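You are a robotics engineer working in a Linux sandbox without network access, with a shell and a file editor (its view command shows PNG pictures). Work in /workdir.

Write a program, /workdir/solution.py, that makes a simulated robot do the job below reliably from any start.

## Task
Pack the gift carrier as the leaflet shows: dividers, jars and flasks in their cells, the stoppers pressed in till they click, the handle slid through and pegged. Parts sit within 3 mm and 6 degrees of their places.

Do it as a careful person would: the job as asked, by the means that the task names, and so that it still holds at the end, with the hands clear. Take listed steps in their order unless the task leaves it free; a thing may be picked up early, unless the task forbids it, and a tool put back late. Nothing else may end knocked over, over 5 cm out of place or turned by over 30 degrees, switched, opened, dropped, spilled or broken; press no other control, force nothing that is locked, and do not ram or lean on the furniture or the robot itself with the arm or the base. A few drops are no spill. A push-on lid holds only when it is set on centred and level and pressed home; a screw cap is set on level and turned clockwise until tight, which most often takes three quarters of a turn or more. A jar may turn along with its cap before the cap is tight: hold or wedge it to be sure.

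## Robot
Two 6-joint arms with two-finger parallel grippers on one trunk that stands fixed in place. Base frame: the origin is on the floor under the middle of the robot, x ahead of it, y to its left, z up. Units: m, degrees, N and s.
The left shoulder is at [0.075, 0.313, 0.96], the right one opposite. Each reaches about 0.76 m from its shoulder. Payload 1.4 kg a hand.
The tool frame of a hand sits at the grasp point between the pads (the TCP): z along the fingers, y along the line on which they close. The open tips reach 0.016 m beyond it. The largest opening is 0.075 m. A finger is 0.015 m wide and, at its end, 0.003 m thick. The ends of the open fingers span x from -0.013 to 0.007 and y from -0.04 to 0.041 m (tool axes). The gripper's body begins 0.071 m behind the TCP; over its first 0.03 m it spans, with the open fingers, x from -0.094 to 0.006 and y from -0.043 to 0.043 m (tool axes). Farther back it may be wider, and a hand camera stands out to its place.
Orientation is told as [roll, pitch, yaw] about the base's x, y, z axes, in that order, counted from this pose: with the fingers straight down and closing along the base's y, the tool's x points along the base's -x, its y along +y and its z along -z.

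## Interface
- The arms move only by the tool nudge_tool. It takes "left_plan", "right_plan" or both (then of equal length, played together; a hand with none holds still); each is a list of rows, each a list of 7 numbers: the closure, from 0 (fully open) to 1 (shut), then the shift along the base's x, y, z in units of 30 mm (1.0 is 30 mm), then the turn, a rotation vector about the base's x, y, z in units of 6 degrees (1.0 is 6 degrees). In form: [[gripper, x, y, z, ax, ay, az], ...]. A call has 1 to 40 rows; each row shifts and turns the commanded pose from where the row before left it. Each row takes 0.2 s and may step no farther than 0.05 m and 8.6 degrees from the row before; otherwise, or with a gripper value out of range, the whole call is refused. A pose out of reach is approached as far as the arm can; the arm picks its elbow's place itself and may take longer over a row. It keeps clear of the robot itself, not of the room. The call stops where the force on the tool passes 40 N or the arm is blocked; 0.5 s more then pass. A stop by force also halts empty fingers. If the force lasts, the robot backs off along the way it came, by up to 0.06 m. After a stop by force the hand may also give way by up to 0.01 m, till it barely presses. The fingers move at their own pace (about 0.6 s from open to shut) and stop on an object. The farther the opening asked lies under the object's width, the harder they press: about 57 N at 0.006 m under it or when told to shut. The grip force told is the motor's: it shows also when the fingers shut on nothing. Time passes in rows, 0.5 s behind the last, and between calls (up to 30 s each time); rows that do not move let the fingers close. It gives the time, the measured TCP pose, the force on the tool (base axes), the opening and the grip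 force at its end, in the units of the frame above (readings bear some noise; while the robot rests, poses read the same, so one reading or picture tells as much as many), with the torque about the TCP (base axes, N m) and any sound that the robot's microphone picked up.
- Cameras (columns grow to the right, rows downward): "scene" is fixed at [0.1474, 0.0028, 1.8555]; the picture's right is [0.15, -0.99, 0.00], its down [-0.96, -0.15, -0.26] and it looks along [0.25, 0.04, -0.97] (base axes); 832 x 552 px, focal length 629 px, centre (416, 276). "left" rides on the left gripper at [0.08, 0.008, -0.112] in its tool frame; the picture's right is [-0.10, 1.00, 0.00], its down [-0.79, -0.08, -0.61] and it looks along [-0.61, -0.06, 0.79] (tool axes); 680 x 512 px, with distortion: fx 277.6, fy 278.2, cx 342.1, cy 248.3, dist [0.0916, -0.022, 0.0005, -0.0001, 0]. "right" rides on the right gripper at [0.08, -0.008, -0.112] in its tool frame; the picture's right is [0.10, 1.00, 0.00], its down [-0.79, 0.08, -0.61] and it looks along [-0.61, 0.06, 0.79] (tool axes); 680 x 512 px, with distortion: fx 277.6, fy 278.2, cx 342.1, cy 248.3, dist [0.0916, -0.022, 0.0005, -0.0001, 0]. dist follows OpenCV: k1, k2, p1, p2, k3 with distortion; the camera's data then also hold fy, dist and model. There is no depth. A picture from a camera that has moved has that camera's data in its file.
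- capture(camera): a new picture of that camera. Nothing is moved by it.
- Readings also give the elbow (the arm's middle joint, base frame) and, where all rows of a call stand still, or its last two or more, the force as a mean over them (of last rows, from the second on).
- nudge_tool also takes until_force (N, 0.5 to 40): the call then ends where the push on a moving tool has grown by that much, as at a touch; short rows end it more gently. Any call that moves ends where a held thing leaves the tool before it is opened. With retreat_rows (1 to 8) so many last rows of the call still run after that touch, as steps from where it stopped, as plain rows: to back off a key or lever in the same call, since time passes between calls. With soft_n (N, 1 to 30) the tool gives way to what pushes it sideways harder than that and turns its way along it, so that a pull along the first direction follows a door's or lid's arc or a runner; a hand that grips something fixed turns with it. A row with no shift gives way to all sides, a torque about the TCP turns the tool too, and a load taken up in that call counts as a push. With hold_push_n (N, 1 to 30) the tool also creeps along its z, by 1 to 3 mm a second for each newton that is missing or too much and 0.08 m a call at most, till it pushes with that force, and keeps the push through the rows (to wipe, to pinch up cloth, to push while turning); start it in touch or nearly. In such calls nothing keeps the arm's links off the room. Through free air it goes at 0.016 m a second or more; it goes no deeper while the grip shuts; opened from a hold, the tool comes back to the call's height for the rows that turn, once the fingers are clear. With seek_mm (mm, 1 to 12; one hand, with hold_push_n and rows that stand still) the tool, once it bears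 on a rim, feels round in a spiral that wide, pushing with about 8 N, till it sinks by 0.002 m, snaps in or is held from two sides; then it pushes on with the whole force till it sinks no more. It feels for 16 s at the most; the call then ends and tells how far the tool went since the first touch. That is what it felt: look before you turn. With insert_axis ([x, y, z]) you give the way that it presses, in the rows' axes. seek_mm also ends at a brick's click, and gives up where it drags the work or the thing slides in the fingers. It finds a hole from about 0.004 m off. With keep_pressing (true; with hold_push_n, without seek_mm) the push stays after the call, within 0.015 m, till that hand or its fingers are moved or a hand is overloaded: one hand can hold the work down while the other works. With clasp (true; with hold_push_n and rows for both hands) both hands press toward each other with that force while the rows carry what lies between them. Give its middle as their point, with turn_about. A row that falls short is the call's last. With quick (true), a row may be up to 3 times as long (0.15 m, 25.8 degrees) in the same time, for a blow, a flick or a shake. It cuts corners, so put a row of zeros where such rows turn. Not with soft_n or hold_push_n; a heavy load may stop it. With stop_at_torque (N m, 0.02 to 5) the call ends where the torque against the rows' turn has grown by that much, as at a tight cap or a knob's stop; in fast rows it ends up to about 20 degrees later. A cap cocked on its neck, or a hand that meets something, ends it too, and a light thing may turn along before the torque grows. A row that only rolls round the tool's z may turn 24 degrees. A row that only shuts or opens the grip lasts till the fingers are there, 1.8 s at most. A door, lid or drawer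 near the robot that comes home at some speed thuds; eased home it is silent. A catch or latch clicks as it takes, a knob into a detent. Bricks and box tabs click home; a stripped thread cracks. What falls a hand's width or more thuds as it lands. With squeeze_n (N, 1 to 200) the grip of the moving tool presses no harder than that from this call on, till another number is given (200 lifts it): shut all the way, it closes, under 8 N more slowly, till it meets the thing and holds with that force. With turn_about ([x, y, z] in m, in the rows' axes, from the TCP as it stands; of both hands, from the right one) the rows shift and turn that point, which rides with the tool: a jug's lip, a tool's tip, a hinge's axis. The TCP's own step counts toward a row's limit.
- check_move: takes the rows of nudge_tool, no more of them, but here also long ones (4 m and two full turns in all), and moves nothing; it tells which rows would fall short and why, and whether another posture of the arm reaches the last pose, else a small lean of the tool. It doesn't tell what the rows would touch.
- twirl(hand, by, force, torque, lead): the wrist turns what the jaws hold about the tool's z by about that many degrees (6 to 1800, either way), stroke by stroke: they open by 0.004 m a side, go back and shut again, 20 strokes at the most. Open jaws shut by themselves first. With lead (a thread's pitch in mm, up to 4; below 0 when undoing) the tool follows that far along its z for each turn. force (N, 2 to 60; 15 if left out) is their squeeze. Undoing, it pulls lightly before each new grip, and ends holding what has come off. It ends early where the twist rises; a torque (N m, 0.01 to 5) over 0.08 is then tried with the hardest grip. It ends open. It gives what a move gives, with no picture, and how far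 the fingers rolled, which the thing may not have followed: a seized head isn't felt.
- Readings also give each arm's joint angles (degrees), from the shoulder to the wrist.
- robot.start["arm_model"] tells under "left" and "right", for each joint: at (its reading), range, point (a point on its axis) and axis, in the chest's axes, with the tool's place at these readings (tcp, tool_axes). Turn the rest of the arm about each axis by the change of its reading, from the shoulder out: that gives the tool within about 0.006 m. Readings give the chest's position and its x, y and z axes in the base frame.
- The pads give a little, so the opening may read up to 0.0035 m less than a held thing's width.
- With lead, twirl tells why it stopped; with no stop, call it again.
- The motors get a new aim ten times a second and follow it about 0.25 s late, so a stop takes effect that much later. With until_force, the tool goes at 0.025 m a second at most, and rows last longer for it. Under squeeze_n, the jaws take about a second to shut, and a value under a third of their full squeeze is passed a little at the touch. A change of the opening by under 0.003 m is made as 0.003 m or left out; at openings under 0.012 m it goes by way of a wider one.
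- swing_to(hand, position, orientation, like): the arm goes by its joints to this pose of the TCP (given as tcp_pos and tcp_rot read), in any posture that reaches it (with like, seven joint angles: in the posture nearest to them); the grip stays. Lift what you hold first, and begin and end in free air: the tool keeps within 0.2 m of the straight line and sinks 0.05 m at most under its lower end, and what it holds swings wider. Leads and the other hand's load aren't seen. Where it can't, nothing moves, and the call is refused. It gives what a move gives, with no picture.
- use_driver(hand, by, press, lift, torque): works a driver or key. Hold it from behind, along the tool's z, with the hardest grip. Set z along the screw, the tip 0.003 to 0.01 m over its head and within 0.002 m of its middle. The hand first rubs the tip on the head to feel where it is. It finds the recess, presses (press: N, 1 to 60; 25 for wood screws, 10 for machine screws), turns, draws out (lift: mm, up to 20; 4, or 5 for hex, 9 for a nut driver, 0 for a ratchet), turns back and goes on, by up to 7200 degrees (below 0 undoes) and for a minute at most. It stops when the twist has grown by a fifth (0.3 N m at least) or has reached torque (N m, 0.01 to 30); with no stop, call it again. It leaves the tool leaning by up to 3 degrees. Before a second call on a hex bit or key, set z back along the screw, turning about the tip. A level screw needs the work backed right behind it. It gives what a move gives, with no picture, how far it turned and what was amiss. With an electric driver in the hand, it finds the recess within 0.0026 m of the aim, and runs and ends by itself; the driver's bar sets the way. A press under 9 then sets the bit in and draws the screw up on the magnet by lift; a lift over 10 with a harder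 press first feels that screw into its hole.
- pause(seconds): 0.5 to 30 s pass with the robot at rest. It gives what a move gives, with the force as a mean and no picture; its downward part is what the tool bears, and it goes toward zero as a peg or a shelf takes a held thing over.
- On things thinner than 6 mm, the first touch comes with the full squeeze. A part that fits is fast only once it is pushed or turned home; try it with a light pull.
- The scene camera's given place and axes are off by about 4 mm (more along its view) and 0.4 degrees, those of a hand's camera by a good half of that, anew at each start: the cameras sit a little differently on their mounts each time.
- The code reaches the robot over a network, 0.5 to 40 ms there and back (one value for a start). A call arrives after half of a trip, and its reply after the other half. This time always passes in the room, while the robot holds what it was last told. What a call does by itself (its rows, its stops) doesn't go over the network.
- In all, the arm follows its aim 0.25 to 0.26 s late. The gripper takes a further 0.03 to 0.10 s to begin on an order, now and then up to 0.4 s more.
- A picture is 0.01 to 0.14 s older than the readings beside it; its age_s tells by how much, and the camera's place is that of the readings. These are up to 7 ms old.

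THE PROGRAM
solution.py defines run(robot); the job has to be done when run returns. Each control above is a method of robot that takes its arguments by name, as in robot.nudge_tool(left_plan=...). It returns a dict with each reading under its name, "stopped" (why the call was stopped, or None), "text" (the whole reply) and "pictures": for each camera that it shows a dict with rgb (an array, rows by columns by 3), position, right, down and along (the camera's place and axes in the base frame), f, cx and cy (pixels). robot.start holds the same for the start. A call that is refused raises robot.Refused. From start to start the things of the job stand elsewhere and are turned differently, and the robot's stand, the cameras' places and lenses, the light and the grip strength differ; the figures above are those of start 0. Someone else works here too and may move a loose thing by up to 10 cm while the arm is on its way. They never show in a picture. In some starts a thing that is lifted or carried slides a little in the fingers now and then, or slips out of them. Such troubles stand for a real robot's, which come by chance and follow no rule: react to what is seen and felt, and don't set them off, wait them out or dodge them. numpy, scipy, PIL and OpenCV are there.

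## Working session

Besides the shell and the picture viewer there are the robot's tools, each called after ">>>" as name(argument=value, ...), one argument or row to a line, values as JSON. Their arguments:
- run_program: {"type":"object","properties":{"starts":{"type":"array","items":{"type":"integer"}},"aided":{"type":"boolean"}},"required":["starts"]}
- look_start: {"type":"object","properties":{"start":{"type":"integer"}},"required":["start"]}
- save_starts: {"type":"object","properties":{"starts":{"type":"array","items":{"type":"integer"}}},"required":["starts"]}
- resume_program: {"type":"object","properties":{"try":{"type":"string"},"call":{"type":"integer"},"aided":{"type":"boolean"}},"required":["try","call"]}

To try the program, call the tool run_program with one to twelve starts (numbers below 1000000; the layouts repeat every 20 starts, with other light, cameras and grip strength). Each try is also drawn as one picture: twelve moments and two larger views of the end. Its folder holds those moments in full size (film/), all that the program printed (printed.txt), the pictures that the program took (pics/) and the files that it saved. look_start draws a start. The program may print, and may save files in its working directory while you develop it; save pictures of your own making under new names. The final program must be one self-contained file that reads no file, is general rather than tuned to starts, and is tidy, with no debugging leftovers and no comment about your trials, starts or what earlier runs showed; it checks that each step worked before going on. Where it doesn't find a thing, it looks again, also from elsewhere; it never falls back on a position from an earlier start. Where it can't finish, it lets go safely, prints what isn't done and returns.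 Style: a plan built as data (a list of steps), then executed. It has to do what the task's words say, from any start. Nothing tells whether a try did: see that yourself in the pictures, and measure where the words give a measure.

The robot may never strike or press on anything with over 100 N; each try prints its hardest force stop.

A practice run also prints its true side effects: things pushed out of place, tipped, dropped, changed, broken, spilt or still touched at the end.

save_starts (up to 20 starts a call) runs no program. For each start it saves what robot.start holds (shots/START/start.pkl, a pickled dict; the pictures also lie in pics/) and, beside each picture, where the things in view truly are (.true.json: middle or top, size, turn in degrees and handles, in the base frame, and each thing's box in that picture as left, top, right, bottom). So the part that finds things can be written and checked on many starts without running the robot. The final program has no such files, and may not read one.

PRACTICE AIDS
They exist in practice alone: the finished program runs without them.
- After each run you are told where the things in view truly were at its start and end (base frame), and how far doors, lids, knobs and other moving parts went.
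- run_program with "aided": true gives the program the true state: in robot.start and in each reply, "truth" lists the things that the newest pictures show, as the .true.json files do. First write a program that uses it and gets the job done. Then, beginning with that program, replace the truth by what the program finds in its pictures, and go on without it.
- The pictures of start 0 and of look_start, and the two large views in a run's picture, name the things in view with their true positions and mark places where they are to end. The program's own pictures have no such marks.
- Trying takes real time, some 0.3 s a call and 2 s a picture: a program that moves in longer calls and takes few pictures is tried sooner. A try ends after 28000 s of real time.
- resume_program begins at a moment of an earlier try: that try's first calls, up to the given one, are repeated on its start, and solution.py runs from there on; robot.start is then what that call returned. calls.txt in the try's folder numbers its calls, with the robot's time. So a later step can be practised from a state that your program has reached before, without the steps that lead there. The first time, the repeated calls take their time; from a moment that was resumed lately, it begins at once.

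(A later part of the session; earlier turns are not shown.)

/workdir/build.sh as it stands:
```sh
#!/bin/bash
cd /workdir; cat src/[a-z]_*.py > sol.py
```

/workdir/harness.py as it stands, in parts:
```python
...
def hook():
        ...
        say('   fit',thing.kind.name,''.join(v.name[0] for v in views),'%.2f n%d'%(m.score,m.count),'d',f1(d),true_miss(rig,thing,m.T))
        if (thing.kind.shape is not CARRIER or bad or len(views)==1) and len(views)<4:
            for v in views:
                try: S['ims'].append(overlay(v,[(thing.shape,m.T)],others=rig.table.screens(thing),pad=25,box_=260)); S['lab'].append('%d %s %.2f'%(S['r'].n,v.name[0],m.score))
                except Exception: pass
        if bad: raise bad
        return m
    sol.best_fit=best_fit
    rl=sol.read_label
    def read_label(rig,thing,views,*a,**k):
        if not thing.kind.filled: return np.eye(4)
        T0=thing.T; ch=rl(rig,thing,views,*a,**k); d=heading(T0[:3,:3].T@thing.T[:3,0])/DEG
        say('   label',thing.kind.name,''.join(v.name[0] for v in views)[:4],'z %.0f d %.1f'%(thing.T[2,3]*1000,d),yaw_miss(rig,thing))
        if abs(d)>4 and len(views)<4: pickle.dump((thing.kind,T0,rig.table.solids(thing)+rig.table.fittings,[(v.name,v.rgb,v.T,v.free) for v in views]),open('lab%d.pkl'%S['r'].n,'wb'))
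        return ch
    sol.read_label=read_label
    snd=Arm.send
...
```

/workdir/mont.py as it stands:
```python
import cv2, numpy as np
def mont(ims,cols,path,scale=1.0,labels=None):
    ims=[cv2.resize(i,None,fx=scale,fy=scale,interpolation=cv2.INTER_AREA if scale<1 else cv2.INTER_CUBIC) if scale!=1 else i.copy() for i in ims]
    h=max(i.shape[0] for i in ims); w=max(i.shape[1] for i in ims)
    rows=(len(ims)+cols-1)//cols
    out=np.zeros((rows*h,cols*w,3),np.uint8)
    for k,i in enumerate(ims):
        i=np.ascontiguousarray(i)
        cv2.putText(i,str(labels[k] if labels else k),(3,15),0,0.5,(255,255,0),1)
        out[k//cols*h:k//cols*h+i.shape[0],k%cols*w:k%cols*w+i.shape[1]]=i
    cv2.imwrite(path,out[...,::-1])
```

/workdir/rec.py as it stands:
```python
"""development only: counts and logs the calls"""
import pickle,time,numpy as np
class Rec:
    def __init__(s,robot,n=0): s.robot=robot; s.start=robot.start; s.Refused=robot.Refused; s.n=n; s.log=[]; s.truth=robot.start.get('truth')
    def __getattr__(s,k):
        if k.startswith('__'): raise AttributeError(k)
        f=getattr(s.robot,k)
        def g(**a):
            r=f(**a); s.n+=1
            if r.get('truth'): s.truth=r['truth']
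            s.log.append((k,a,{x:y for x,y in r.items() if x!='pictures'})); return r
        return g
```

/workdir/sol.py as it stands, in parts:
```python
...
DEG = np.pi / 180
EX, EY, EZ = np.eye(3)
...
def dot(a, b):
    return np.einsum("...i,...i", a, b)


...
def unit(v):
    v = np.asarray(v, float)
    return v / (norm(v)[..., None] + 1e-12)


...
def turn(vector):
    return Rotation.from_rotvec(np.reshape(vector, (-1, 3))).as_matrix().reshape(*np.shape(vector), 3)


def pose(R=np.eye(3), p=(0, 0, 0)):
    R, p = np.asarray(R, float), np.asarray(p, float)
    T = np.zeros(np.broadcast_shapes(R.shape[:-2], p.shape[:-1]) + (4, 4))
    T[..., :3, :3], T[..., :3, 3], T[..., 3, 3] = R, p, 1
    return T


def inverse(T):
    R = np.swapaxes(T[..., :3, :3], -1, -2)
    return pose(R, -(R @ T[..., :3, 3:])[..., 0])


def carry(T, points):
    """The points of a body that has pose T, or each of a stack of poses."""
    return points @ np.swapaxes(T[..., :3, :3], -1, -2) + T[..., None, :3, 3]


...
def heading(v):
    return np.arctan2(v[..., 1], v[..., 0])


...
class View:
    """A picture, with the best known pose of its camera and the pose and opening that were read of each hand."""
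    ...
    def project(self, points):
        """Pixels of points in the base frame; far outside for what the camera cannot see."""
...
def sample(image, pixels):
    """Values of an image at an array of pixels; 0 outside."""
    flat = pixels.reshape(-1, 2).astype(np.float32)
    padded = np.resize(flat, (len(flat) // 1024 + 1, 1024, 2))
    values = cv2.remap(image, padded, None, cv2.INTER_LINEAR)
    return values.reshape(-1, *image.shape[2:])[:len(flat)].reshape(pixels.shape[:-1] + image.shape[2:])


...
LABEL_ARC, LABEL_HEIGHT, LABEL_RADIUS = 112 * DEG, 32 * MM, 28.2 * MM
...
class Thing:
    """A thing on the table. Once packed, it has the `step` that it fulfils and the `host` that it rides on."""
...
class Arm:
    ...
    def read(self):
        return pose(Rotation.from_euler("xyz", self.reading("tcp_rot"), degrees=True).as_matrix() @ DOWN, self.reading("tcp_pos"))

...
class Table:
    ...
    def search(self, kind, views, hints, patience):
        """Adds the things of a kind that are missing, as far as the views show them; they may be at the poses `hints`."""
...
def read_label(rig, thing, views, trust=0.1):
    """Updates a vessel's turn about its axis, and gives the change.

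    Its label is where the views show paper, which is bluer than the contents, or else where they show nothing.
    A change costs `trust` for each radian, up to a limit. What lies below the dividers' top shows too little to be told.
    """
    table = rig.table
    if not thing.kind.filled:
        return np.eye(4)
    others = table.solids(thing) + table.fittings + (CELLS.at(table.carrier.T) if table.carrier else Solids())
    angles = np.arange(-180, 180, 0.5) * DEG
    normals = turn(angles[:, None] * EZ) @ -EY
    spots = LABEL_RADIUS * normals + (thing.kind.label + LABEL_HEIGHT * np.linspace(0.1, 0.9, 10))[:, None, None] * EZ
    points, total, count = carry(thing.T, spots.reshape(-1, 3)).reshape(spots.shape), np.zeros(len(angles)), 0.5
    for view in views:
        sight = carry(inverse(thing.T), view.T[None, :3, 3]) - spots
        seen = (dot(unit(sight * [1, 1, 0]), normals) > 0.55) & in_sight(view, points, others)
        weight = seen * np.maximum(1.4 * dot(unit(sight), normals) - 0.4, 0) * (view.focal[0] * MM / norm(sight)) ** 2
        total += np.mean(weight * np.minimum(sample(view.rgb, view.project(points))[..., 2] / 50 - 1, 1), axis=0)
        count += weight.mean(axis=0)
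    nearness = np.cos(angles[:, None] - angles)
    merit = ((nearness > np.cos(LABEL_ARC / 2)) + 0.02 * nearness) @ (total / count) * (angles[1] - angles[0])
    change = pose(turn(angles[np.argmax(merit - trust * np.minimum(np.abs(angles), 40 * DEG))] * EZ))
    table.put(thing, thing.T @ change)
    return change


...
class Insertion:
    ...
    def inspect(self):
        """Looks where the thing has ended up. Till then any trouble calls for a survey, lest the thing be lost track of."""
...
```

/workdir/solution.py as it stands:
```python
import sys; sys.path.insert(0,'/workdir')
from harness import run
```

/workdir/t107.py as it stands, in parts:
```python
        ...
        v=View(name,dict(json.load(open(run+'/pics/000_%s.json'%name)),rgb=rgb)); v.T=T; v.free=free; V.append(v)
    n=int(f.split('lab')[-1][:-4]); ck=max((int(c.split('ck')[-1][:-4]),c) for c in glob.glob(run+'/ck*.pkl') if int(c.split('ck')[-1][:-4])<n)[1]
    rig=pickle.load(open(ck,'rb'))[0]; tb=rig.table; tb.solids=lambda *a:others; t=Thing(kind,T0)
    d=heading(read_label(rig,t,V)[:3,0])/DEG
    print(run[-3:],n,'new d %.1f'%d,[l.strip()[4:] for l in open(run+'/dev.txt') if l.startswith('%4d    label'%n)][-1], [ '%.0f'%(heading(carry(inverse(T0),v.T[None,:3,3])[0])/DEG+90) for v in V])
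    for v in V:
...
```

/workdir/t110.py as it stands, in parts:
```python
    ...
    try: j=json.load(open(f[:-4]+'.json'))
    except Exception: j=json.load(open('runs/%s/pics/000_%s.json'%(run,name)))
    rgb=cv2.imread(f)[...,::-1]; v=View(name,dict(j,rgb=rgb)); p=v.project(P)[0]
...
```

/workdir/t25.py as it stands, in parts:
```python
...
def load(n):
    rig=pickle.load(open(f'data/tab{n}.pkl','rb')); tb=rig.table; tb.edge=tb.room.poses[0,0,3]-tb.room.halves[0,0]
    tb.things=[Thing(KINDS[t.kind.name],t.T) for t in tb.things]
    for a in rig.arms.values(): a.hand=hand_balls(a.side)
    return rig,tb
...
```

>>> run_program(
  starts=[200,192,137,180],
  aided=true,
)

```text
start 200: the program ran to its end; ended at 188 s after 95 calls; force stops 0; side effects: none; picture: runs/064_start200/film.png
truly, at the start (base frame, m): gift carrier middle [0.505, 0.102, 0.846], turned -93.0 degrees; long card divider middle [0.604, -0.207, 0.798], turned -86.0 degrees; carrier handle middle [0.461, -0.183, 0.787], turned -93.0 degrees; small ajvar jar middle [0.466, 0.275, 0.818], turned -90.0 degrees; brandy flask middle [0.566, 0.451, 0.827], turned -90.0 degrees; small plum butter jar middle [0.485, 0.453, 0.818], turned 119.0 degrees; brandy flask middle [0.566, 0.363, 0.827], turned -90.0 degrees; small apricot jar middle [0.484, 0.356, 0.818], turned -145.0 degrees; brandy flask middle [0.566, 0.275, 0.827], turned -90.0 degrees; short card divider middle [0.554, -0.21, 0.798], turned -86.0 degrees; handle peg middle [0.367, -0.162, 0.777], turned -9.0 degrees; short card divider middle [0.506, -0.213, 0.798], turned -86.0 degrees; handle peg middle [0.397, -0.326, 0.777], turned 11.0 degrees; flask stopper middle [0.417, 0.427, 0.783],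 turned 91.0 degrees; flask stopper middle [0.408, 0.307, 0.784], turned 47.0 degrees; flask stopper middle [0.358, 0.252, 0.784], turned 91.0 degrees
truly, at the end (base frame, m): gift carrier middle [0.413, 0.083, 0.846], turned -90.0 degrees; long card divider middle [0.604, -0.207, 0.798], turned -86.0 degrees; carrier handle middle [0.461, -0.183, 0.787], turned -93.0 degrees; small ajvar jar middle [0.466, 0.275, 0.818], turned -90.0 degrees; brandy flask middle [0.566, 0.451, 0.827], turned -90.0 degrees; small plum butter jar middle [0.485, 0.453, 0.818], turned 119.0 degrees; brandy flask middle [0.566, 0.363, 0.827], turned -90.0 degrees; small apricot jar middle [0.484, 0.356, 0.818], turned -145.0 degrees; brandy flask middle [0.566, 0.275, 0.827], turned -90.0 degrees; short card divider middle [0.554, -0.21, 0.798], turned -86.0 degrees; handle peg middle [0.384, -0.116, 0.777], turned -91.0 degrees; short card divider middle [0.506, -0.213, 0.798], turned -86.0 degrees; handle peg middle [0.399, -0.325, 0.777], turned 11.0 degrees; flask stopper middle [0.417, 0.427, 0.783], turned 91.0 degrees; flask stopper middle [0.408, 0.307, 0.784], turned 47.0 degrees; flask stopper middle [0.358, 0.252, 0.784], turned 91.0 degrees

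undone [0, 1, 2, 3, 4, 5, 6, 7, 8, 9, 10, 11, 12, 13, 14] calls 95 real 193

start 192: the program ran to its end; ended at 187 s after 94 calls; force stops 0; side effects: none; picture: runs/064_start192/film.png
truly, at the start (base frame, m): gift carrier middle [0.432, 0.008, 0.846], turned -101.0 degrees; long card divider middle [0.543, -0.265, 0.798], turned -90.0 degrees; carrier handle middle [0.393, -0.265, 0.787], turned -90.0 degrees; small ajvar jar middle [0.401, 0.248, 0.818], turned -88.0 degrees; brandy flask middle [0.509, 0.43, 0.827], turned 147.0 degrees; small plum butter jar middle [0.409, 0.441, 0.818], turned -108.0 degrees; brandy flask middle [0.514, 0.328, 0.827], turned -86.0 degrees; small apricot jar middle [0.414, 0.322, 0.818], turned -86.0 degrees; brandy flask middle [0.501, 0.206, 0.827], turned -61.0 degrees; short card divider middle [0.493, -0.265, 0.798], turned -90.0 degrees; handle peg middle [0.35, -0.397, 0.777], turned -11.0 degrees; short card divider middle [0.445, -0.265, 0.798], turned -90.0 degrees; handle peg middle [0.309, -0.382, 0.777], turned -58.0 degrees; flask stopper middle [0.294, 0.121, 0.773], turned -115.0 degrees; flask stopper middle [0.329, 0.317, 0.784], turned -86.0 degrees; flask stopper middle [0.334, 0.229, 0.784], turned -86.0 degrees
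truly, at the end (base frame, m): gift carrier middle [0.399, 0.0, 0.846], turned -92.0 degrees; long card divider middle [0.543, -0.265, 0.798], turned -90.0 degrees; carrier handle middle [0.393, -0.265, 0.787], turned -90.0 degrees; small ajvar jar middle [0.401, 0.248, 0.818], turned -88.0 degrees; brandy flask middle [0.509, 0.43, 0.827], turned 147.0 degrees; small plum butter jar middle [0.409, 0.441, 0.818], turned -108.0 degrees; brandy flask middle [0.514, 0.328, 0.827], turned -86.0 degrees; small apricot jar middle [0.414, 0.322, 0.818], turned -86.0 degrees; brandy flask middle [0.501, 0.206, 0.827], turned -61.0 degrees; short card divider middle [0.493, -0.265, 0.798], turned -90.0 degrees; handle peg middle [0.35, -0.397, 0.777], turned -11.0 degrees; short card divider middle [0.445, -0.265, 0.798], turned -90.0 degrees; handle peg middle [0.462, -0.439, 0.767], turned -150.0 degrees; flask stopper middle [0.294, 0.121, 0.773], turned -115.0 degrees; flask stopper middle [0.329, 0.317, 0.784], turned -86.0 degrees; flask stopper middle [0.334, 0.229, 0.784], turned -86.0 degrees

undone [0, 1, 2, 3, 4, 5, 6, 7, 8, 9, 10, 11, 12, 13, 14] calls 94 real 208

start 137: the program ran to its end; ended at 186 s after 95 calls; force stops 0; side effects: none; picture: runs/064_start137/film.png
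truly, at the start (base frame, m): gift carrier middle [0.469, 0.138, 0.846], turned -95.0 degrees; long card divider middle [0.599, -0.143, 0.798], turned -87.0 degrees; carrier handle middle [0.45, -0.151, 0.787], turned -87.0 degrees; small ajvar jar middle [0.468, 0.332, 0.818], turned -90.0 degrees; brandy flask middle [0.598, 0.55, 0.827], turned 123.0 degrees; small plum butter jar middle [0.444, 0.625, 0.788], turned 4.0 degrees; brandy flask middle [0.564, 0.398, 0.827], turned 90.0 degrees; small apricot jar middle [0.468, 0.42, 0.818], turned -90.0 degrees; brandy flask middle [0.567, 0.314, 0.827], turned 12.0 degrees; short card divider middle [0.549, -0.146, 0.798], turned -87.0 degrees; handle peg middle [0.401, -0.279, 0.777], turned 21.0 degrees; short card divider middle [0.502, -0.148, 0.798], turned -87.0 degrees; flask stopper middle [0.34, 0.501, 0.773], turned -37.0 degrees; flask stopper middle [0.523, 0.482, 0.783], turned -167.0 degrees; flask stopper middle [0.338, 0.353, 0.774], turned 8.0 degrees; preserves board middle [0.483, 0.42, 0.771], turned -90.0 degrees
truly, at the end (base frame, m): gift carrier middle [0.408, 0.127, 0.846], turned -90.0 degrees; long card divider middle [0.599, -0.143, 0.798], turned -87.0 degrees; carrier handle middle [0.45, -0.151, 0.787], turned -87.0 degrees; small ajvar jar middle [0.468, 0.332, 0.818], turned -90.0 degrees; brandy flask middle [0.598, 0.55, 0.827], turned 123.0 degrees; small plum butter jar middle [0.444, 0.625, 0.788], turned 4.0 degrees; brandy flask middle [0.564, 0.398, 0.827], turned 90.0 degrees; small apricot jar middle [0.468, 0.42, 0.818], turned -90.0 degrees; brandy flask middle [0.567, 0.314, 0.827], turned 12.0 degrees; short card divider middle [0.549, -0.146, 0.798], turned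 -87.0 degrees; handle peg middle [0.383, -0.05, 0.777], turned 90.0 degrees; short card divider middle [0.502, -0.148, 0.798], turned -87.0 degrees; handle peg middle [0.509, -0.251, 0.777], turned 148.0 degrees; flask stopper middle [0.34, 0.501, 0.773], turned -37.0 degrees; flask stopper middle [0.338, 0.353, 0.774], turned 8.0 degrees; divider board middle [0.49, -0.149, 0.778], turned -87.0 degrees

undone [0, 1, 2, 3, 4, 5, 6, 7, 8, 9, 10, 11, 12, 13, 14] calls 95 real 199

start 180: the program ran to its end; ended at 188 s after 95 calls; force stops 0; side effects: none; picture: runs/064_start180/film.png
truly, at the start (base frame, m): gift carrier middle [0.505, 0.102, 0.846], turned -93.0 degrees; long card divider middle [0.604, -0.207, 0.798], turned -86.0 degrees; carrier handle middle [0.461, -0.183, 0.787], turned -93.0 degrees; small ajvar jar middle [0.466, 0.275, 0.818], turned -90.0 degrees; brandy flask middle [0.566, 0.451, 0.827], turned -90.0 degrees; small plum butter jar middle [0.485, 0.453, 0.818], turned 119.0 degrees; brandy flask middle [0.566, 0.363, 0.827], turned -90.0 degrees; small apricot jar middle [0.484, 0.356, 0.818], turned -145.0 degrees; brandy flask middle [0.566, 0.275, 0.827], turned -90.0 degrees; short card divider middle [0.554, -0.21, 0.798], turned -86.0 degrees; handle peg middle [0.367, -0.162, 0.777], turned -9.0 degrees; short card divider middle [0.506, -0.213, 0.798], turned -86.0 degrees; handle peg middle [0.397, -0.326, 0.777], turned 11.0 degrees; flask stopper middle [0.417, 0.427, 0.783], turned 91.0 degrees; flask stopper middle [0.408, 0.307, 0.784], turned 47.0 degrees; flask stopper middle [0.358, 0.252, 0.784], turned 91.0 degrees
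truly, at the end (base frame, m): gift carrier middle [0.416, 0.082, 0.846], turned -89.0 degrees; long card divider middle [0.604, -0.207, 0.798], turned -86.0 degrees; carrier handle middle [0.461, -0.183, 0.787], turned -93.0 degrees; small ajvar jar middle [0.466, 0.275, 0.818], turned -90.0 degrees; brandy flask middle [0.566, 0.451, 0.827], turned -90.0 degrees; small plum butter jar middle [0.485, 0.453, 0.818], turned 119.0 degrees; brandy flask middle [0.566, 0.363, 0.827], turned -90.0 degrees; small apricot jar middle [0.484, 0.356, 0.818], turned -145.0 degrees; brandy flask middle [0.566, 0.275, 0.827], turned -90.0 degrees; short card divider middle [0.554, -0.21, 0.798], turned -86.0 degrees; handle peg middle [0.387, -0.114, 0.777], turned -91.0 degrees; short card divider middle [0.506, -0.213, 0.798], turned -86.0 degrees; handle peg middle [0.399, -0.325, 0.777], turned 11.0 degrees; flask stopper middle [0.417, 0.427, 0.783], turned 91.0 degrees; flask stopper middle [0.408, 0.307, 0.784], turned 47.0 degrees; flask stopper middle [0.358, 0.252, 0.784], turned 91.0 degrees

undone [0, 1, 2, 3, 4, 5, 6, 7, 8, 9, 10, 11, 12, 13, 14] calls 95 real 195
```

```bash
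cd /workdir && for r in runs/064_*; do echo $r; sed -n '/STEP -0.5/,$p' $r/dev.txt | cut -c1-200; done
```

```text
runs/064_start137
  68 STEP -0.5 moving the pegs from t
  69  pick peg right at 404.0 -277.1 775.9 up 0.03 grip -13.0 0.0 32.8 lean -91 tilt 3 cost 0.6 play 7.5
  73    fit peg rr 0.75 n193 d -0.4 1.3 1.5 -0.8 -0.3 -0.6 err -1.1 2.8 0.3 tilt 87/90
  80    creep r 1.4/3 0.8/2 0.6/0 0.3/-0 0.4/-0 0.2/-0 0.4/-1 lead 0.0 -1.0 -1.7 F -0.7 1.0 1.9
  81    opening 12.5 52.3
  85    fit peg r 0.66 n58 d 2.7 0.4 -0.9 0.0 1.3 -0.0 err -0.2 3.6 -2.1 tilt 91/93 BAD
  90    creep r 2.6/-2 1.8/3 0.7/2 1.0/1 0.7g0 lead 0.2 -0.2 -2.3 F 0.7 0.2 1.3
  95    fit peg rr 0.73 n193 d -1.2 1.7 0.2 0.0 -0.7 -0.5 err -0.9 3.3 -0.1 tilt 89/90
  95 done -0.5 t 186 real 199 
runs/064_start180
  68 STEP -0.5 moving the pegs from t
  69  pick peg right at 365.5 -163.1 777.2 up -0.01 grip 12.8 0.0 34.9 lean 77 tilt 27 cost 4.6 play 3.5
  73    fit peg rr 0.73 n184 d 0.3 -0.1 0.5 -0.2 0.0 0.7 err 0.4 -0.5 0.6 tilt 90/90
  80    creep r 2.1/1 1.1/0 0.6/-0 1.2/1 0.3/1 0.7/-0 0.4/0 lead 1.8 1.7 -0.1 F -2.6 -0.6 1.9
  81    opening 12.4 56.6
  85    fit peg r 0.77 n46 d 1.3 0.4 -3.3 -0.1 7.0 0.3 err 1.8 -0.4 -2.7 tilt 83/90
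  90    creep r 1.4/-2 1.5/3 1.9/1 1.3/1 0.3g0 lead 0.3 0.6 -2.1 F -0.5 0.0 5.0
  95    fit peg rr 0.76 n180 d 0.5 3.3 -0.9 -0.0 1.1 -1.0 err 2.3 1.0 -1.2 tilt 89/90
  95 done -0.5 t 188 real 195 
runs/064_start192
  67 STEP -0.5 moving the pegs from t
  68  pick peg right at 311.4 -376.8 777.7 up -0.04 grip 13.0 0.0 31.8 lean 91 tilt 1 cost 0.3 play 7.5
  72    fit peg rr 0.74 n189 d 0.6 0.0 0.3 -0.5 0.8 0.6 err 4.1 -0.8 -0.5 tilt 91/90 BAD
  79    creep r 1.7/2 1.3/-0 0.8/0 1.5/1 0.4/1 0.1/1 1.1/-1 lead 0.5 -1.9 -2.3 F 1.0 -0.5 0.4
  80    opening 12.6 55.1
  84    fit peg r 0.85 n53 d 2.2 -2.6 -5.4 -1.9 -1.1 -0.3 err 5.9 -2.0 -7.4 tilt 93/90 BAD
  89    creep r 1.2/2 2.6/0 0.9/2 1.0/1 1.3g-2 lead 0.9 0.9 -1.2 F 4.5 -2.0 -0.9
  94    fit peg rr 0.82 n190 d -3.5 3.0 1.0 -1.5 -0.9 -0.4 err 3.7 1.0 -0.5 tilt 92/90
  94 done -0.5 t 187 real 208 
runs/064_start200
  68 STEP -0.5 moving the pegs from t
  69  pick peg right at 367.5 -161.5 777.0 up 0.01 grip 12.8 0.0 34.9 lean 77 tilt 27 cost 4.6 play 3.5
  73    fit peg rr 0.76 n184 d -0.4 -0.1 2.0 -0.3 0.1 0.8 err 0.3 -1.0 0.9 tilt 89/90
  80    creep r 0.8/2 0.5/1 1.7/0 1.7/0 0.9/0 0.9/-1 0.1/-0 lead 1.9 2.5 -0.4 F -2.6 -1.4 1.4
  81    opening 12.5 57.2
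  85    fit peg r 0.87 n53 d 2.9 0.4 -6.3 -0.0 3.2 0.0 err 4.7 0.1 -5.0 tilt 87/91 BAD
  90    creep r 2.2/-2 0.4/3 0.6/2 0.6/1 0.1g1 lead 1.3 0.6 -3.5 F -0.3 -0.7 1.9
  95    fit peg rr 0.77 n180 d -0.8 0.4 -2.0 -0.0 0.8 -0.8 err 2.3 1.0 -3.2 tilt 89/90 BAD
  95 done -0.5 t 188 real 193 
```

```bash
cd /workdir && cat > t114.py <<'EOF'
import glob,re,collections,numpy as np
c=collections.defaultdict(list)
for f in sorted(glob.glob('runs/0[3456][0-9]_start*/dev.txt')):
    last=None
    for l in open(f):
        m=re.search(r' pick (.*) (left|right) at',l)
        if m: last=m[1]
        if 'TROUBLE' in l and 'left the tool' in l: c[last].append(f[5:18].strip('/d')+':'+l.split()[-1][:14])
for k,v in c.items(): print(k,len(v),v)
e=collections.defaultdict(list)
for f in glob.glob('runs/06[12]_start*/dev.txt'):
    for l in open(f):
        m=re.search(r'label (.*) (lr|rl) z 8[34]\d d (\S+) yawerr (\S+)',l)
        if m: e[m[1]].append(float(m[4]))
for k,v in e.items(): print(k,sorted(v))
EOF
python t114.py; grep -h "done [345] .*yaw" runs/06[12]*/dev.txt | sed 's/.*yaw //' | awk '{printf "%s/%s ",$1,$3}'
```

```text
apricot jar 6 ['035_start45:travel<hover<_', '035_start51:travel<hover<_', '039_start51:travel<hover<p', '048_start100:fetch', '048_start101:travel<hover<_', '062_start182:travel<watch<w']
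flask 5 ['035_start48:travel<hover<_', '035_start51:fetch', '045_start94:travel<hover<_', '051_start118:fetch', '062_start192:travel<hover<_']
stopper 1 ['040_start72:fetch']
peg 2 ['044_start84:travel<hover<_', '048_start101:fetch']
ajvar jar 1 ['051_start118:travel<hover<_']
flask [-25.1, -7.2, -6.2, -1.7, -1.5, -1.3, -1.2, -1.0, -0.8, -0.7, -0.6, -0.5, -0.4, -0.4, -0.4, -0.4, -0.3, -0.3, -0.2, -0.2, -0.2, -0.2, -0.2, -0.2, -0.2, -0.1, -0.0, 0.0, 0.1, 0.1, 0.1, 0.1, 0.1, 0.2, 0.2, 0.3, 0.3, 0.4, 0.4, 0.5, 0.5, 0.6, 0.9, 1.0, 1.0, 1.1, 1.2, 1.3, 1.7, 2.2, 3.7, 132.5]
ajvar jar [-0.7, -0.4, -0.0, 0.0, 0.2, 0.4, 0.4, 0.5, 0.6, 0.9]
plum butter jar [-1.2, -0.8, -0.7, -0.3, -0.2, -0.0, 0.4, 0.4, 0.9, 0.9, 1.9, 2.2]
apricot jar [-0.5, -0.1, 0.1, 0.1, 0.2, 0.3, 0.7, 0.8, 1.0]
-2/0 -2/33 1/0 -1/-0 0/-0 0/-53 -1/0 -1/-0 0/33 -1/35 0/36 0/39 1/-0 1/-0 0/-0 0/0 -2/-0 0/0 0/0 1/-0 42/0 0/0 0/0 1/-0 -1/-0 0/0 0/-0 1/-0 -1/0 0/0 0/-0 0/-0 0/-0 0/0 -1/-0 -1/-0 -1/-0 -2/0 -2/-0 -1/-0 -1/-0 -1/0 1/0 0/-0 -1/0 -1/-0 0/0 1/-0 
```

```bash
cd /workdir && cat > t115.py <<'EOF'
from dev import *
import harness,sys,json,sol
ims=[];lab=[]
for f in sys.argv[1:]:
    run=f.rsplit('/',1)[0]; kind,T0,others,vs=pickle.load(open(f,'rb')); V=[]
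    n=int(f.split('lab')[-1][:-4]); l=[l for l in open(run+'/dev.txt') if l.startswith('%4d    label'%n)][-1].split(); true=float(l[l.index('d')+1])-float(l[l.index('yawerr')+1])
    T=T0@pose(turn(EZ*true*DEG))
    for name,rgb,Tv,free in vs:
        v=View(name,dict(json.load(open(run+'/pics/000_%s.json'%name)),rgb=rgb)); v.T=Tv; v.free=free
        angles=np.arange(-130,130,1/3)*DEG; normals=turn(angles[:,None]*EZ)@-EY
        spots=LABEL_RADIUS*normals+(kind.label+LABEL_HEIGHT*np.linspace(1.2,-.2,100))[:,None,None]*EZ
        pts=carry(T,spots.reshape(-1,3)).reshape(spots.shape); im=sample(v.rgb,v.project(pts)).copy(); sight=carry(inverse(T),v.T[None,:3,3])-spots
        f2=dot(unit(sight*[1,1,0]),normals); im[f2<0.05]=0
        if dot(unit(sight),normals).max()<.4: continue
        for a in(-56,56): im[:12,(a+130)*3]=im[-12:,(a+130)*3]=(255,0,0)
        im[:4][f2[:4]>.55]=(0,255,0); cv2.putText(im,'%s %d'%(run[-3:],n),(2,20),0,.6,(255,255,0),1); ims.append(im)
ims+=[ims[0]*0]*(len(ims)%2); cv2.imwrite('v/x.jpg',np.vstack([np.hstack(ims[k:k+2]) for k in range(0,len(ims),2)])[...,::-1])
EOF
OMP_NUM_THREADS=1 timeout 100 python t115.py runs/062_start182/lab{211,279,540}.pkl runs/061_start152/lab{270,917}.pkl runs/061_start177/lab{247,916,403}.pkl runs/062_start197/lab{260,405}.pkl runs/061_start142/lab{480,535}.pkl
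```

```text
(no output)
```

View /workdir/v/x.jpg

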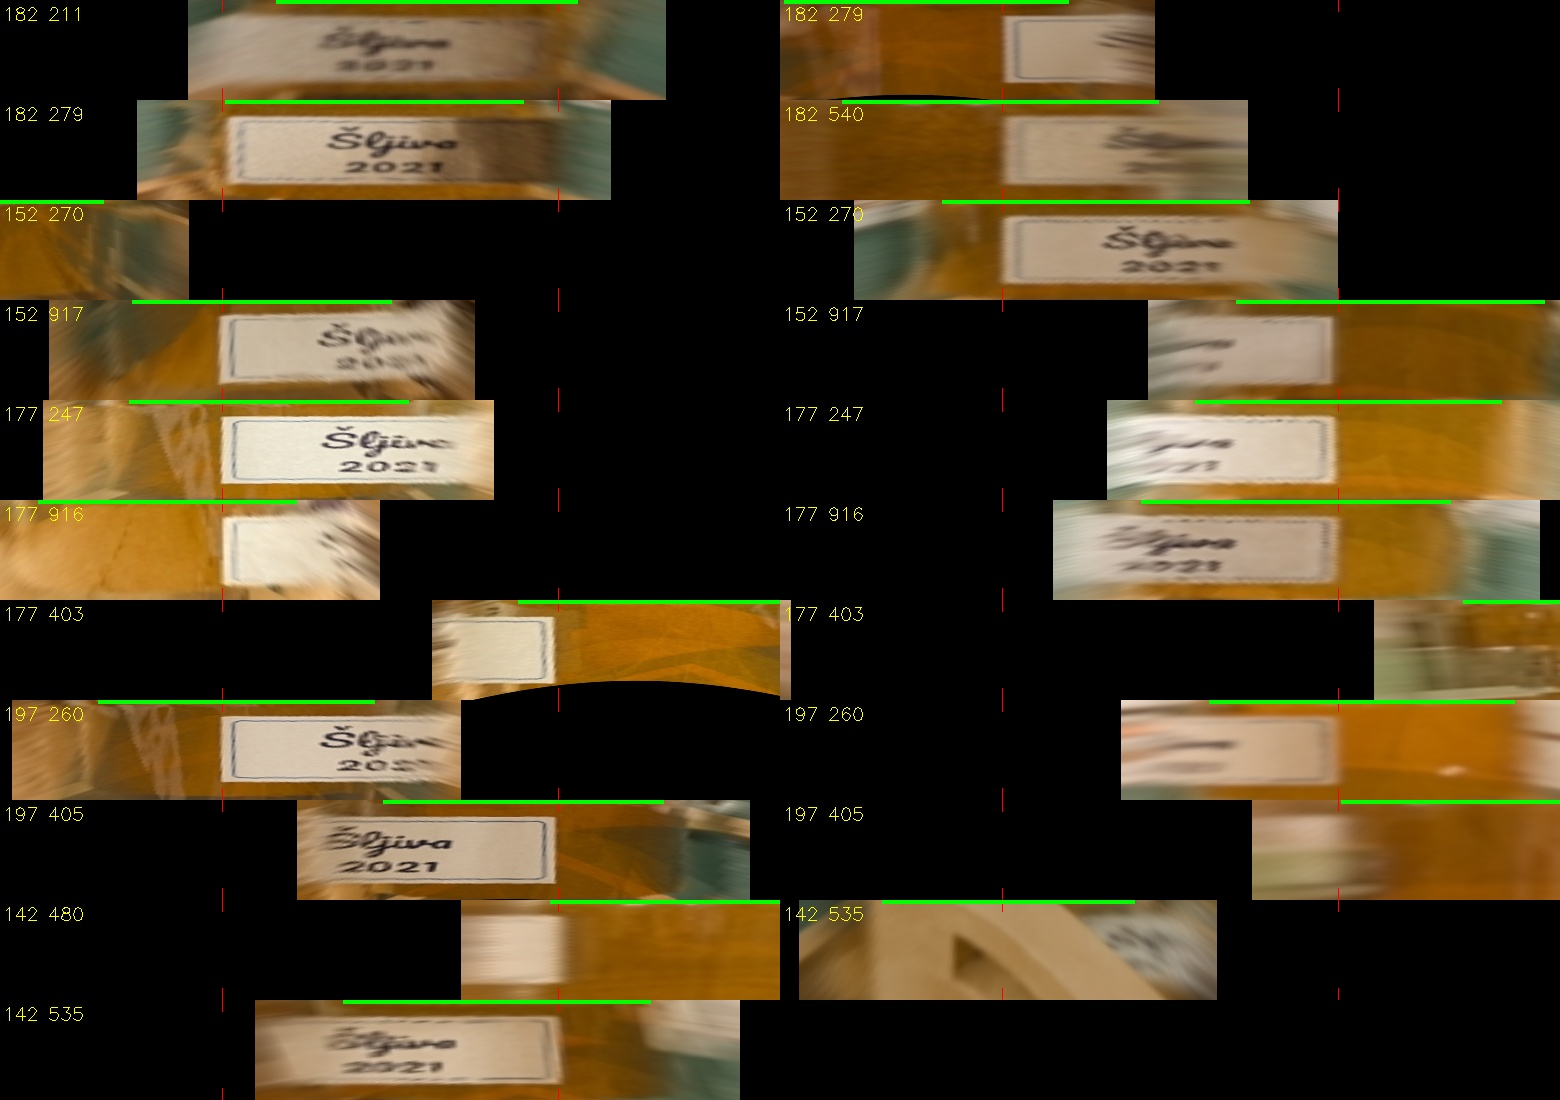

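```bash
cd /workdir && cat > t116.py <<'EOF'
from dev import *
import harness,sys,json,sol,inspect
src=inspect.getsource(sol.read_label); old='np.minimum(sample(view.rgb, view.project(points))[..., 2] / 50 - 1, 1)'; assert old in src
alts={'50':old,'42':old.replace('50','42'),'35':old.replace('50','35'),
 'mix':'np.minimum((lambda c:c[...,2]/(18+0.2*c[...,0]))(sample(view.rgb, view.project(points)))-1,1)',
 'mix2':'np.minimum((lambda c:c[...,2]/(10+0.27*c[...,0]))(sample(view.rgb, view.project(points)))-1,1)'}
F={}
for k,a in alts.items(): g=dict(vars(sol)); exec(src.replace(old,a),g); F[k]=g['read_label']
print(' '*34,list(F))
for f in sorted(glob.glob('runs/06[12]_start*/lab*.pkl')):
    run=f.rsplit('/',1)[0]; kind,T0,others,vs=pickle.load(open(f,'rb')); V=[]
    n=int(f.split('lab')[-1][:-4]); l=[l for l in open(run+'/dev.txt') if l.startswith('%4d    label'%n)][-1].split(); true=float(l[l.index('d')+1])-float(l[l.index('yawerr')+1])
    if len({v[0] for v in vs})>1 and T0[2,3]<.83 and kind.name=='flask': continue
    for name,rgb,T,free in vs:
        v=View(name,dict(json.load(open(run+'/pics/000_%s.json'%name)),rgb=rgb)); v.T=T; v.free=free; V.append(v)
    ck=max((int(c.split('ck')[-1][:-4]),c) for c in glob.glob(run+'/ck*.pkl') if int(c.split('ck')[-1][:-4])<n)[1]
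    rig=pickle.load(open(ck,'rb'))[0]; tb=rig.table; tb.solids=lambda *a:others
    print(run[-3:],'%4d %-6s %-2s z%.0f true %6.1f'%(n,kind.name[:6],''.join(v.name[0] for v in V),T0[2,3]*1e3,true),' '.join('%6.1f'%((heading(fn(rig,Thing(kind,T0),V)[:3,0])/DEG-true+180)%360-180) for fn in F.values()))
EOF
OMP_NUM_THREADS=1 timeout 300 python t116.py
```

```text
                                   ['50', '42', '35', 'mix', 'mix2']
142  386 flask  l  z820 true   76.8   84.2   82.7    6.7    6.7    6.7
142  401 flask  ll z787 true -218.1  179.6  174.1  171.1  176.1  177.1
142  418 flask  l  z782 true  111.1 -111.1 -111.1 -111.1 -111.1 -111.1
142  428 flask  ll z761 true  119.8 -119.8 -119.8 -119.8 -119.8 -119.8
142  446 flask  lr z842 true -209.0    1.5    1.0    1.0    1.5    1.5
142  452 flask  l  z793 true -131.9  -20.6  131.9  131.9  131.9  131.9
142  462 flask  ll z760 true  -77.7   77.7   77.7   77.7   77.7   77.7
142  480 flask  lr z843 true  -50.2    3.2    3.7    4.2    3.7    3.2
142  517 flask  ll z760 true   -3.5    3.5    3.5    3.5    3.5    3.5
142  535 flask  lr z838 true    5.4    0.6    0.6    1.6    0.6    0.6
152  270 flask  lr z846 true   23.5   -1.0   -1.5   -1.5   -1.5   -1.5
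152  917 flask  lr z846 true  -59.5   -1.5   -1.5   -1.5   -1.5   -1.5
177  247 flask  lr z844 true  -63.6   -0.9   -0.9   -0.9   -0.9   -0.9
177  385 flask  ll z761 true  -29.8   38.3   39.3   40.3   38.3   38.3
177  403 flask  lr z842 true  -37.2   -0.3   -0.3   -0.3   -0.3   -0.3
177  707 plum b l  z785 true   62.5  -38.0  -84.5  -84.5  -84.5  -84.5
177  715 plum b l  z761 true   37.8  -90.8  -96.3  -97.3  -93.8  -93.3
177  733 plum b lr z841 true   31.1    0.9    0.9    0.9    0.9    0.9
177  916 flask  lr z847 true  -18.8    0.3    0.3    0.3    0.3    0.3
182  211 flask  lr z841 true   -3.8   -4.7   -2.2    3.8    3.8    3.8
182  226 flask  lr z848 true    7.1   -7.1   -7.1   -7.1   -7.1   -7.1
182  279 flask  lr z837 true   23.2   -0.2   -0.2   -0.7   -0.2   -0.2
182  496 flask  ll z788 true -335.3  178.3  175.8  173.3  177.8  178.3
182  540 flask  lr z843 true  118.0    0.0   -0.5   -0.5    0.0    0.0
186  318 flask  ll z790 true   49.2   -2.7  -10.7  -12.7   -3.7   -2.7
186  344 flask  ll z760 true    0.2   -6.2   -6.2   -7.2   -6.2   -6.2
186  362 flask  lr z842 true    6.2   -0.2   -0.2    0.8   -0.2   -0.2
186  661 plum b lr z840 true  -49.9    0.9    0.9    0.9   49.9   85.4
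195  342 flask  ll z799 true  -55.2   -0.8   -0.8   -0.3   -0.8   -0.8
197  260 flask  lr z848 true  -54.4   -0.1   -0.1   -0.1   -0.1   -0.1
197  405 flask  lr z841 true    6.2   -1.2   -1.2   -1.2   -1.2   -1.2
197  655 plum b ll z759 true   44.9    0.1  -34.4  -38.4  -44.9  -44.9
```

```bash
cd /workdir && ./build.sh && cp sol.py solution.py && wc -l solution.py && python -c "import ast;ast.parse(open('solution.py').read())" && grep -n "open(\|pickle\|import " solution.py | head -30; cat chk.py
```

```text
2566 solution.py
7:import collections
8:import contextlib
9:import copy
10:import itertools
12:import cv2
13:import numpy as np
14:from scipy import sparse
15:from scipy.sparse.csgraph import connected_components, dijkstra
16:from scipy.spatial.transform import Rotation
"""dev: errors from hand-copied end listings. line: start cx cy yaw | x y [yaw] per part"""
import sys,numpy as np
SEATS=[(0,0),(-32.5,0),(32.5,0),(-116,0),(116,0)]+[(x,y) for x in(-65,0,65) for y in(-32.5,32.5)]
for l in sys.stdin:
    if not l.strip(): continue
    head,rest=l.split('|'); n,cx,cy,yaw=map(float,head.split()); P=[list(map(float,p.split())) for p in rest.split(',')]
    def errs(a):
        c,s=np.cos(np.radians(a)),np.sin(np.radians(a)); R=np.array([[c,s],[-s,c]])
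        return [min(np.hypot(*(R@(np.array(p[:2])-[cx,cy])-q)) for q in SEATS) for p in P]
    e=errs(yaw); print(int(n),'worst %.1f'%max(e),'(yaw +-0.5: %.1f..%.1f)'%(min(max(errs(yaw+d)) for d in np.linspace(-.5,.5,11)),max(max(errs(yaw+d)) for d in (-.5,.5))),' '.join('%.1f'%x for x in e),'turn',max(abs(p[2]-yaw) for p in P if len(p)>2))
```

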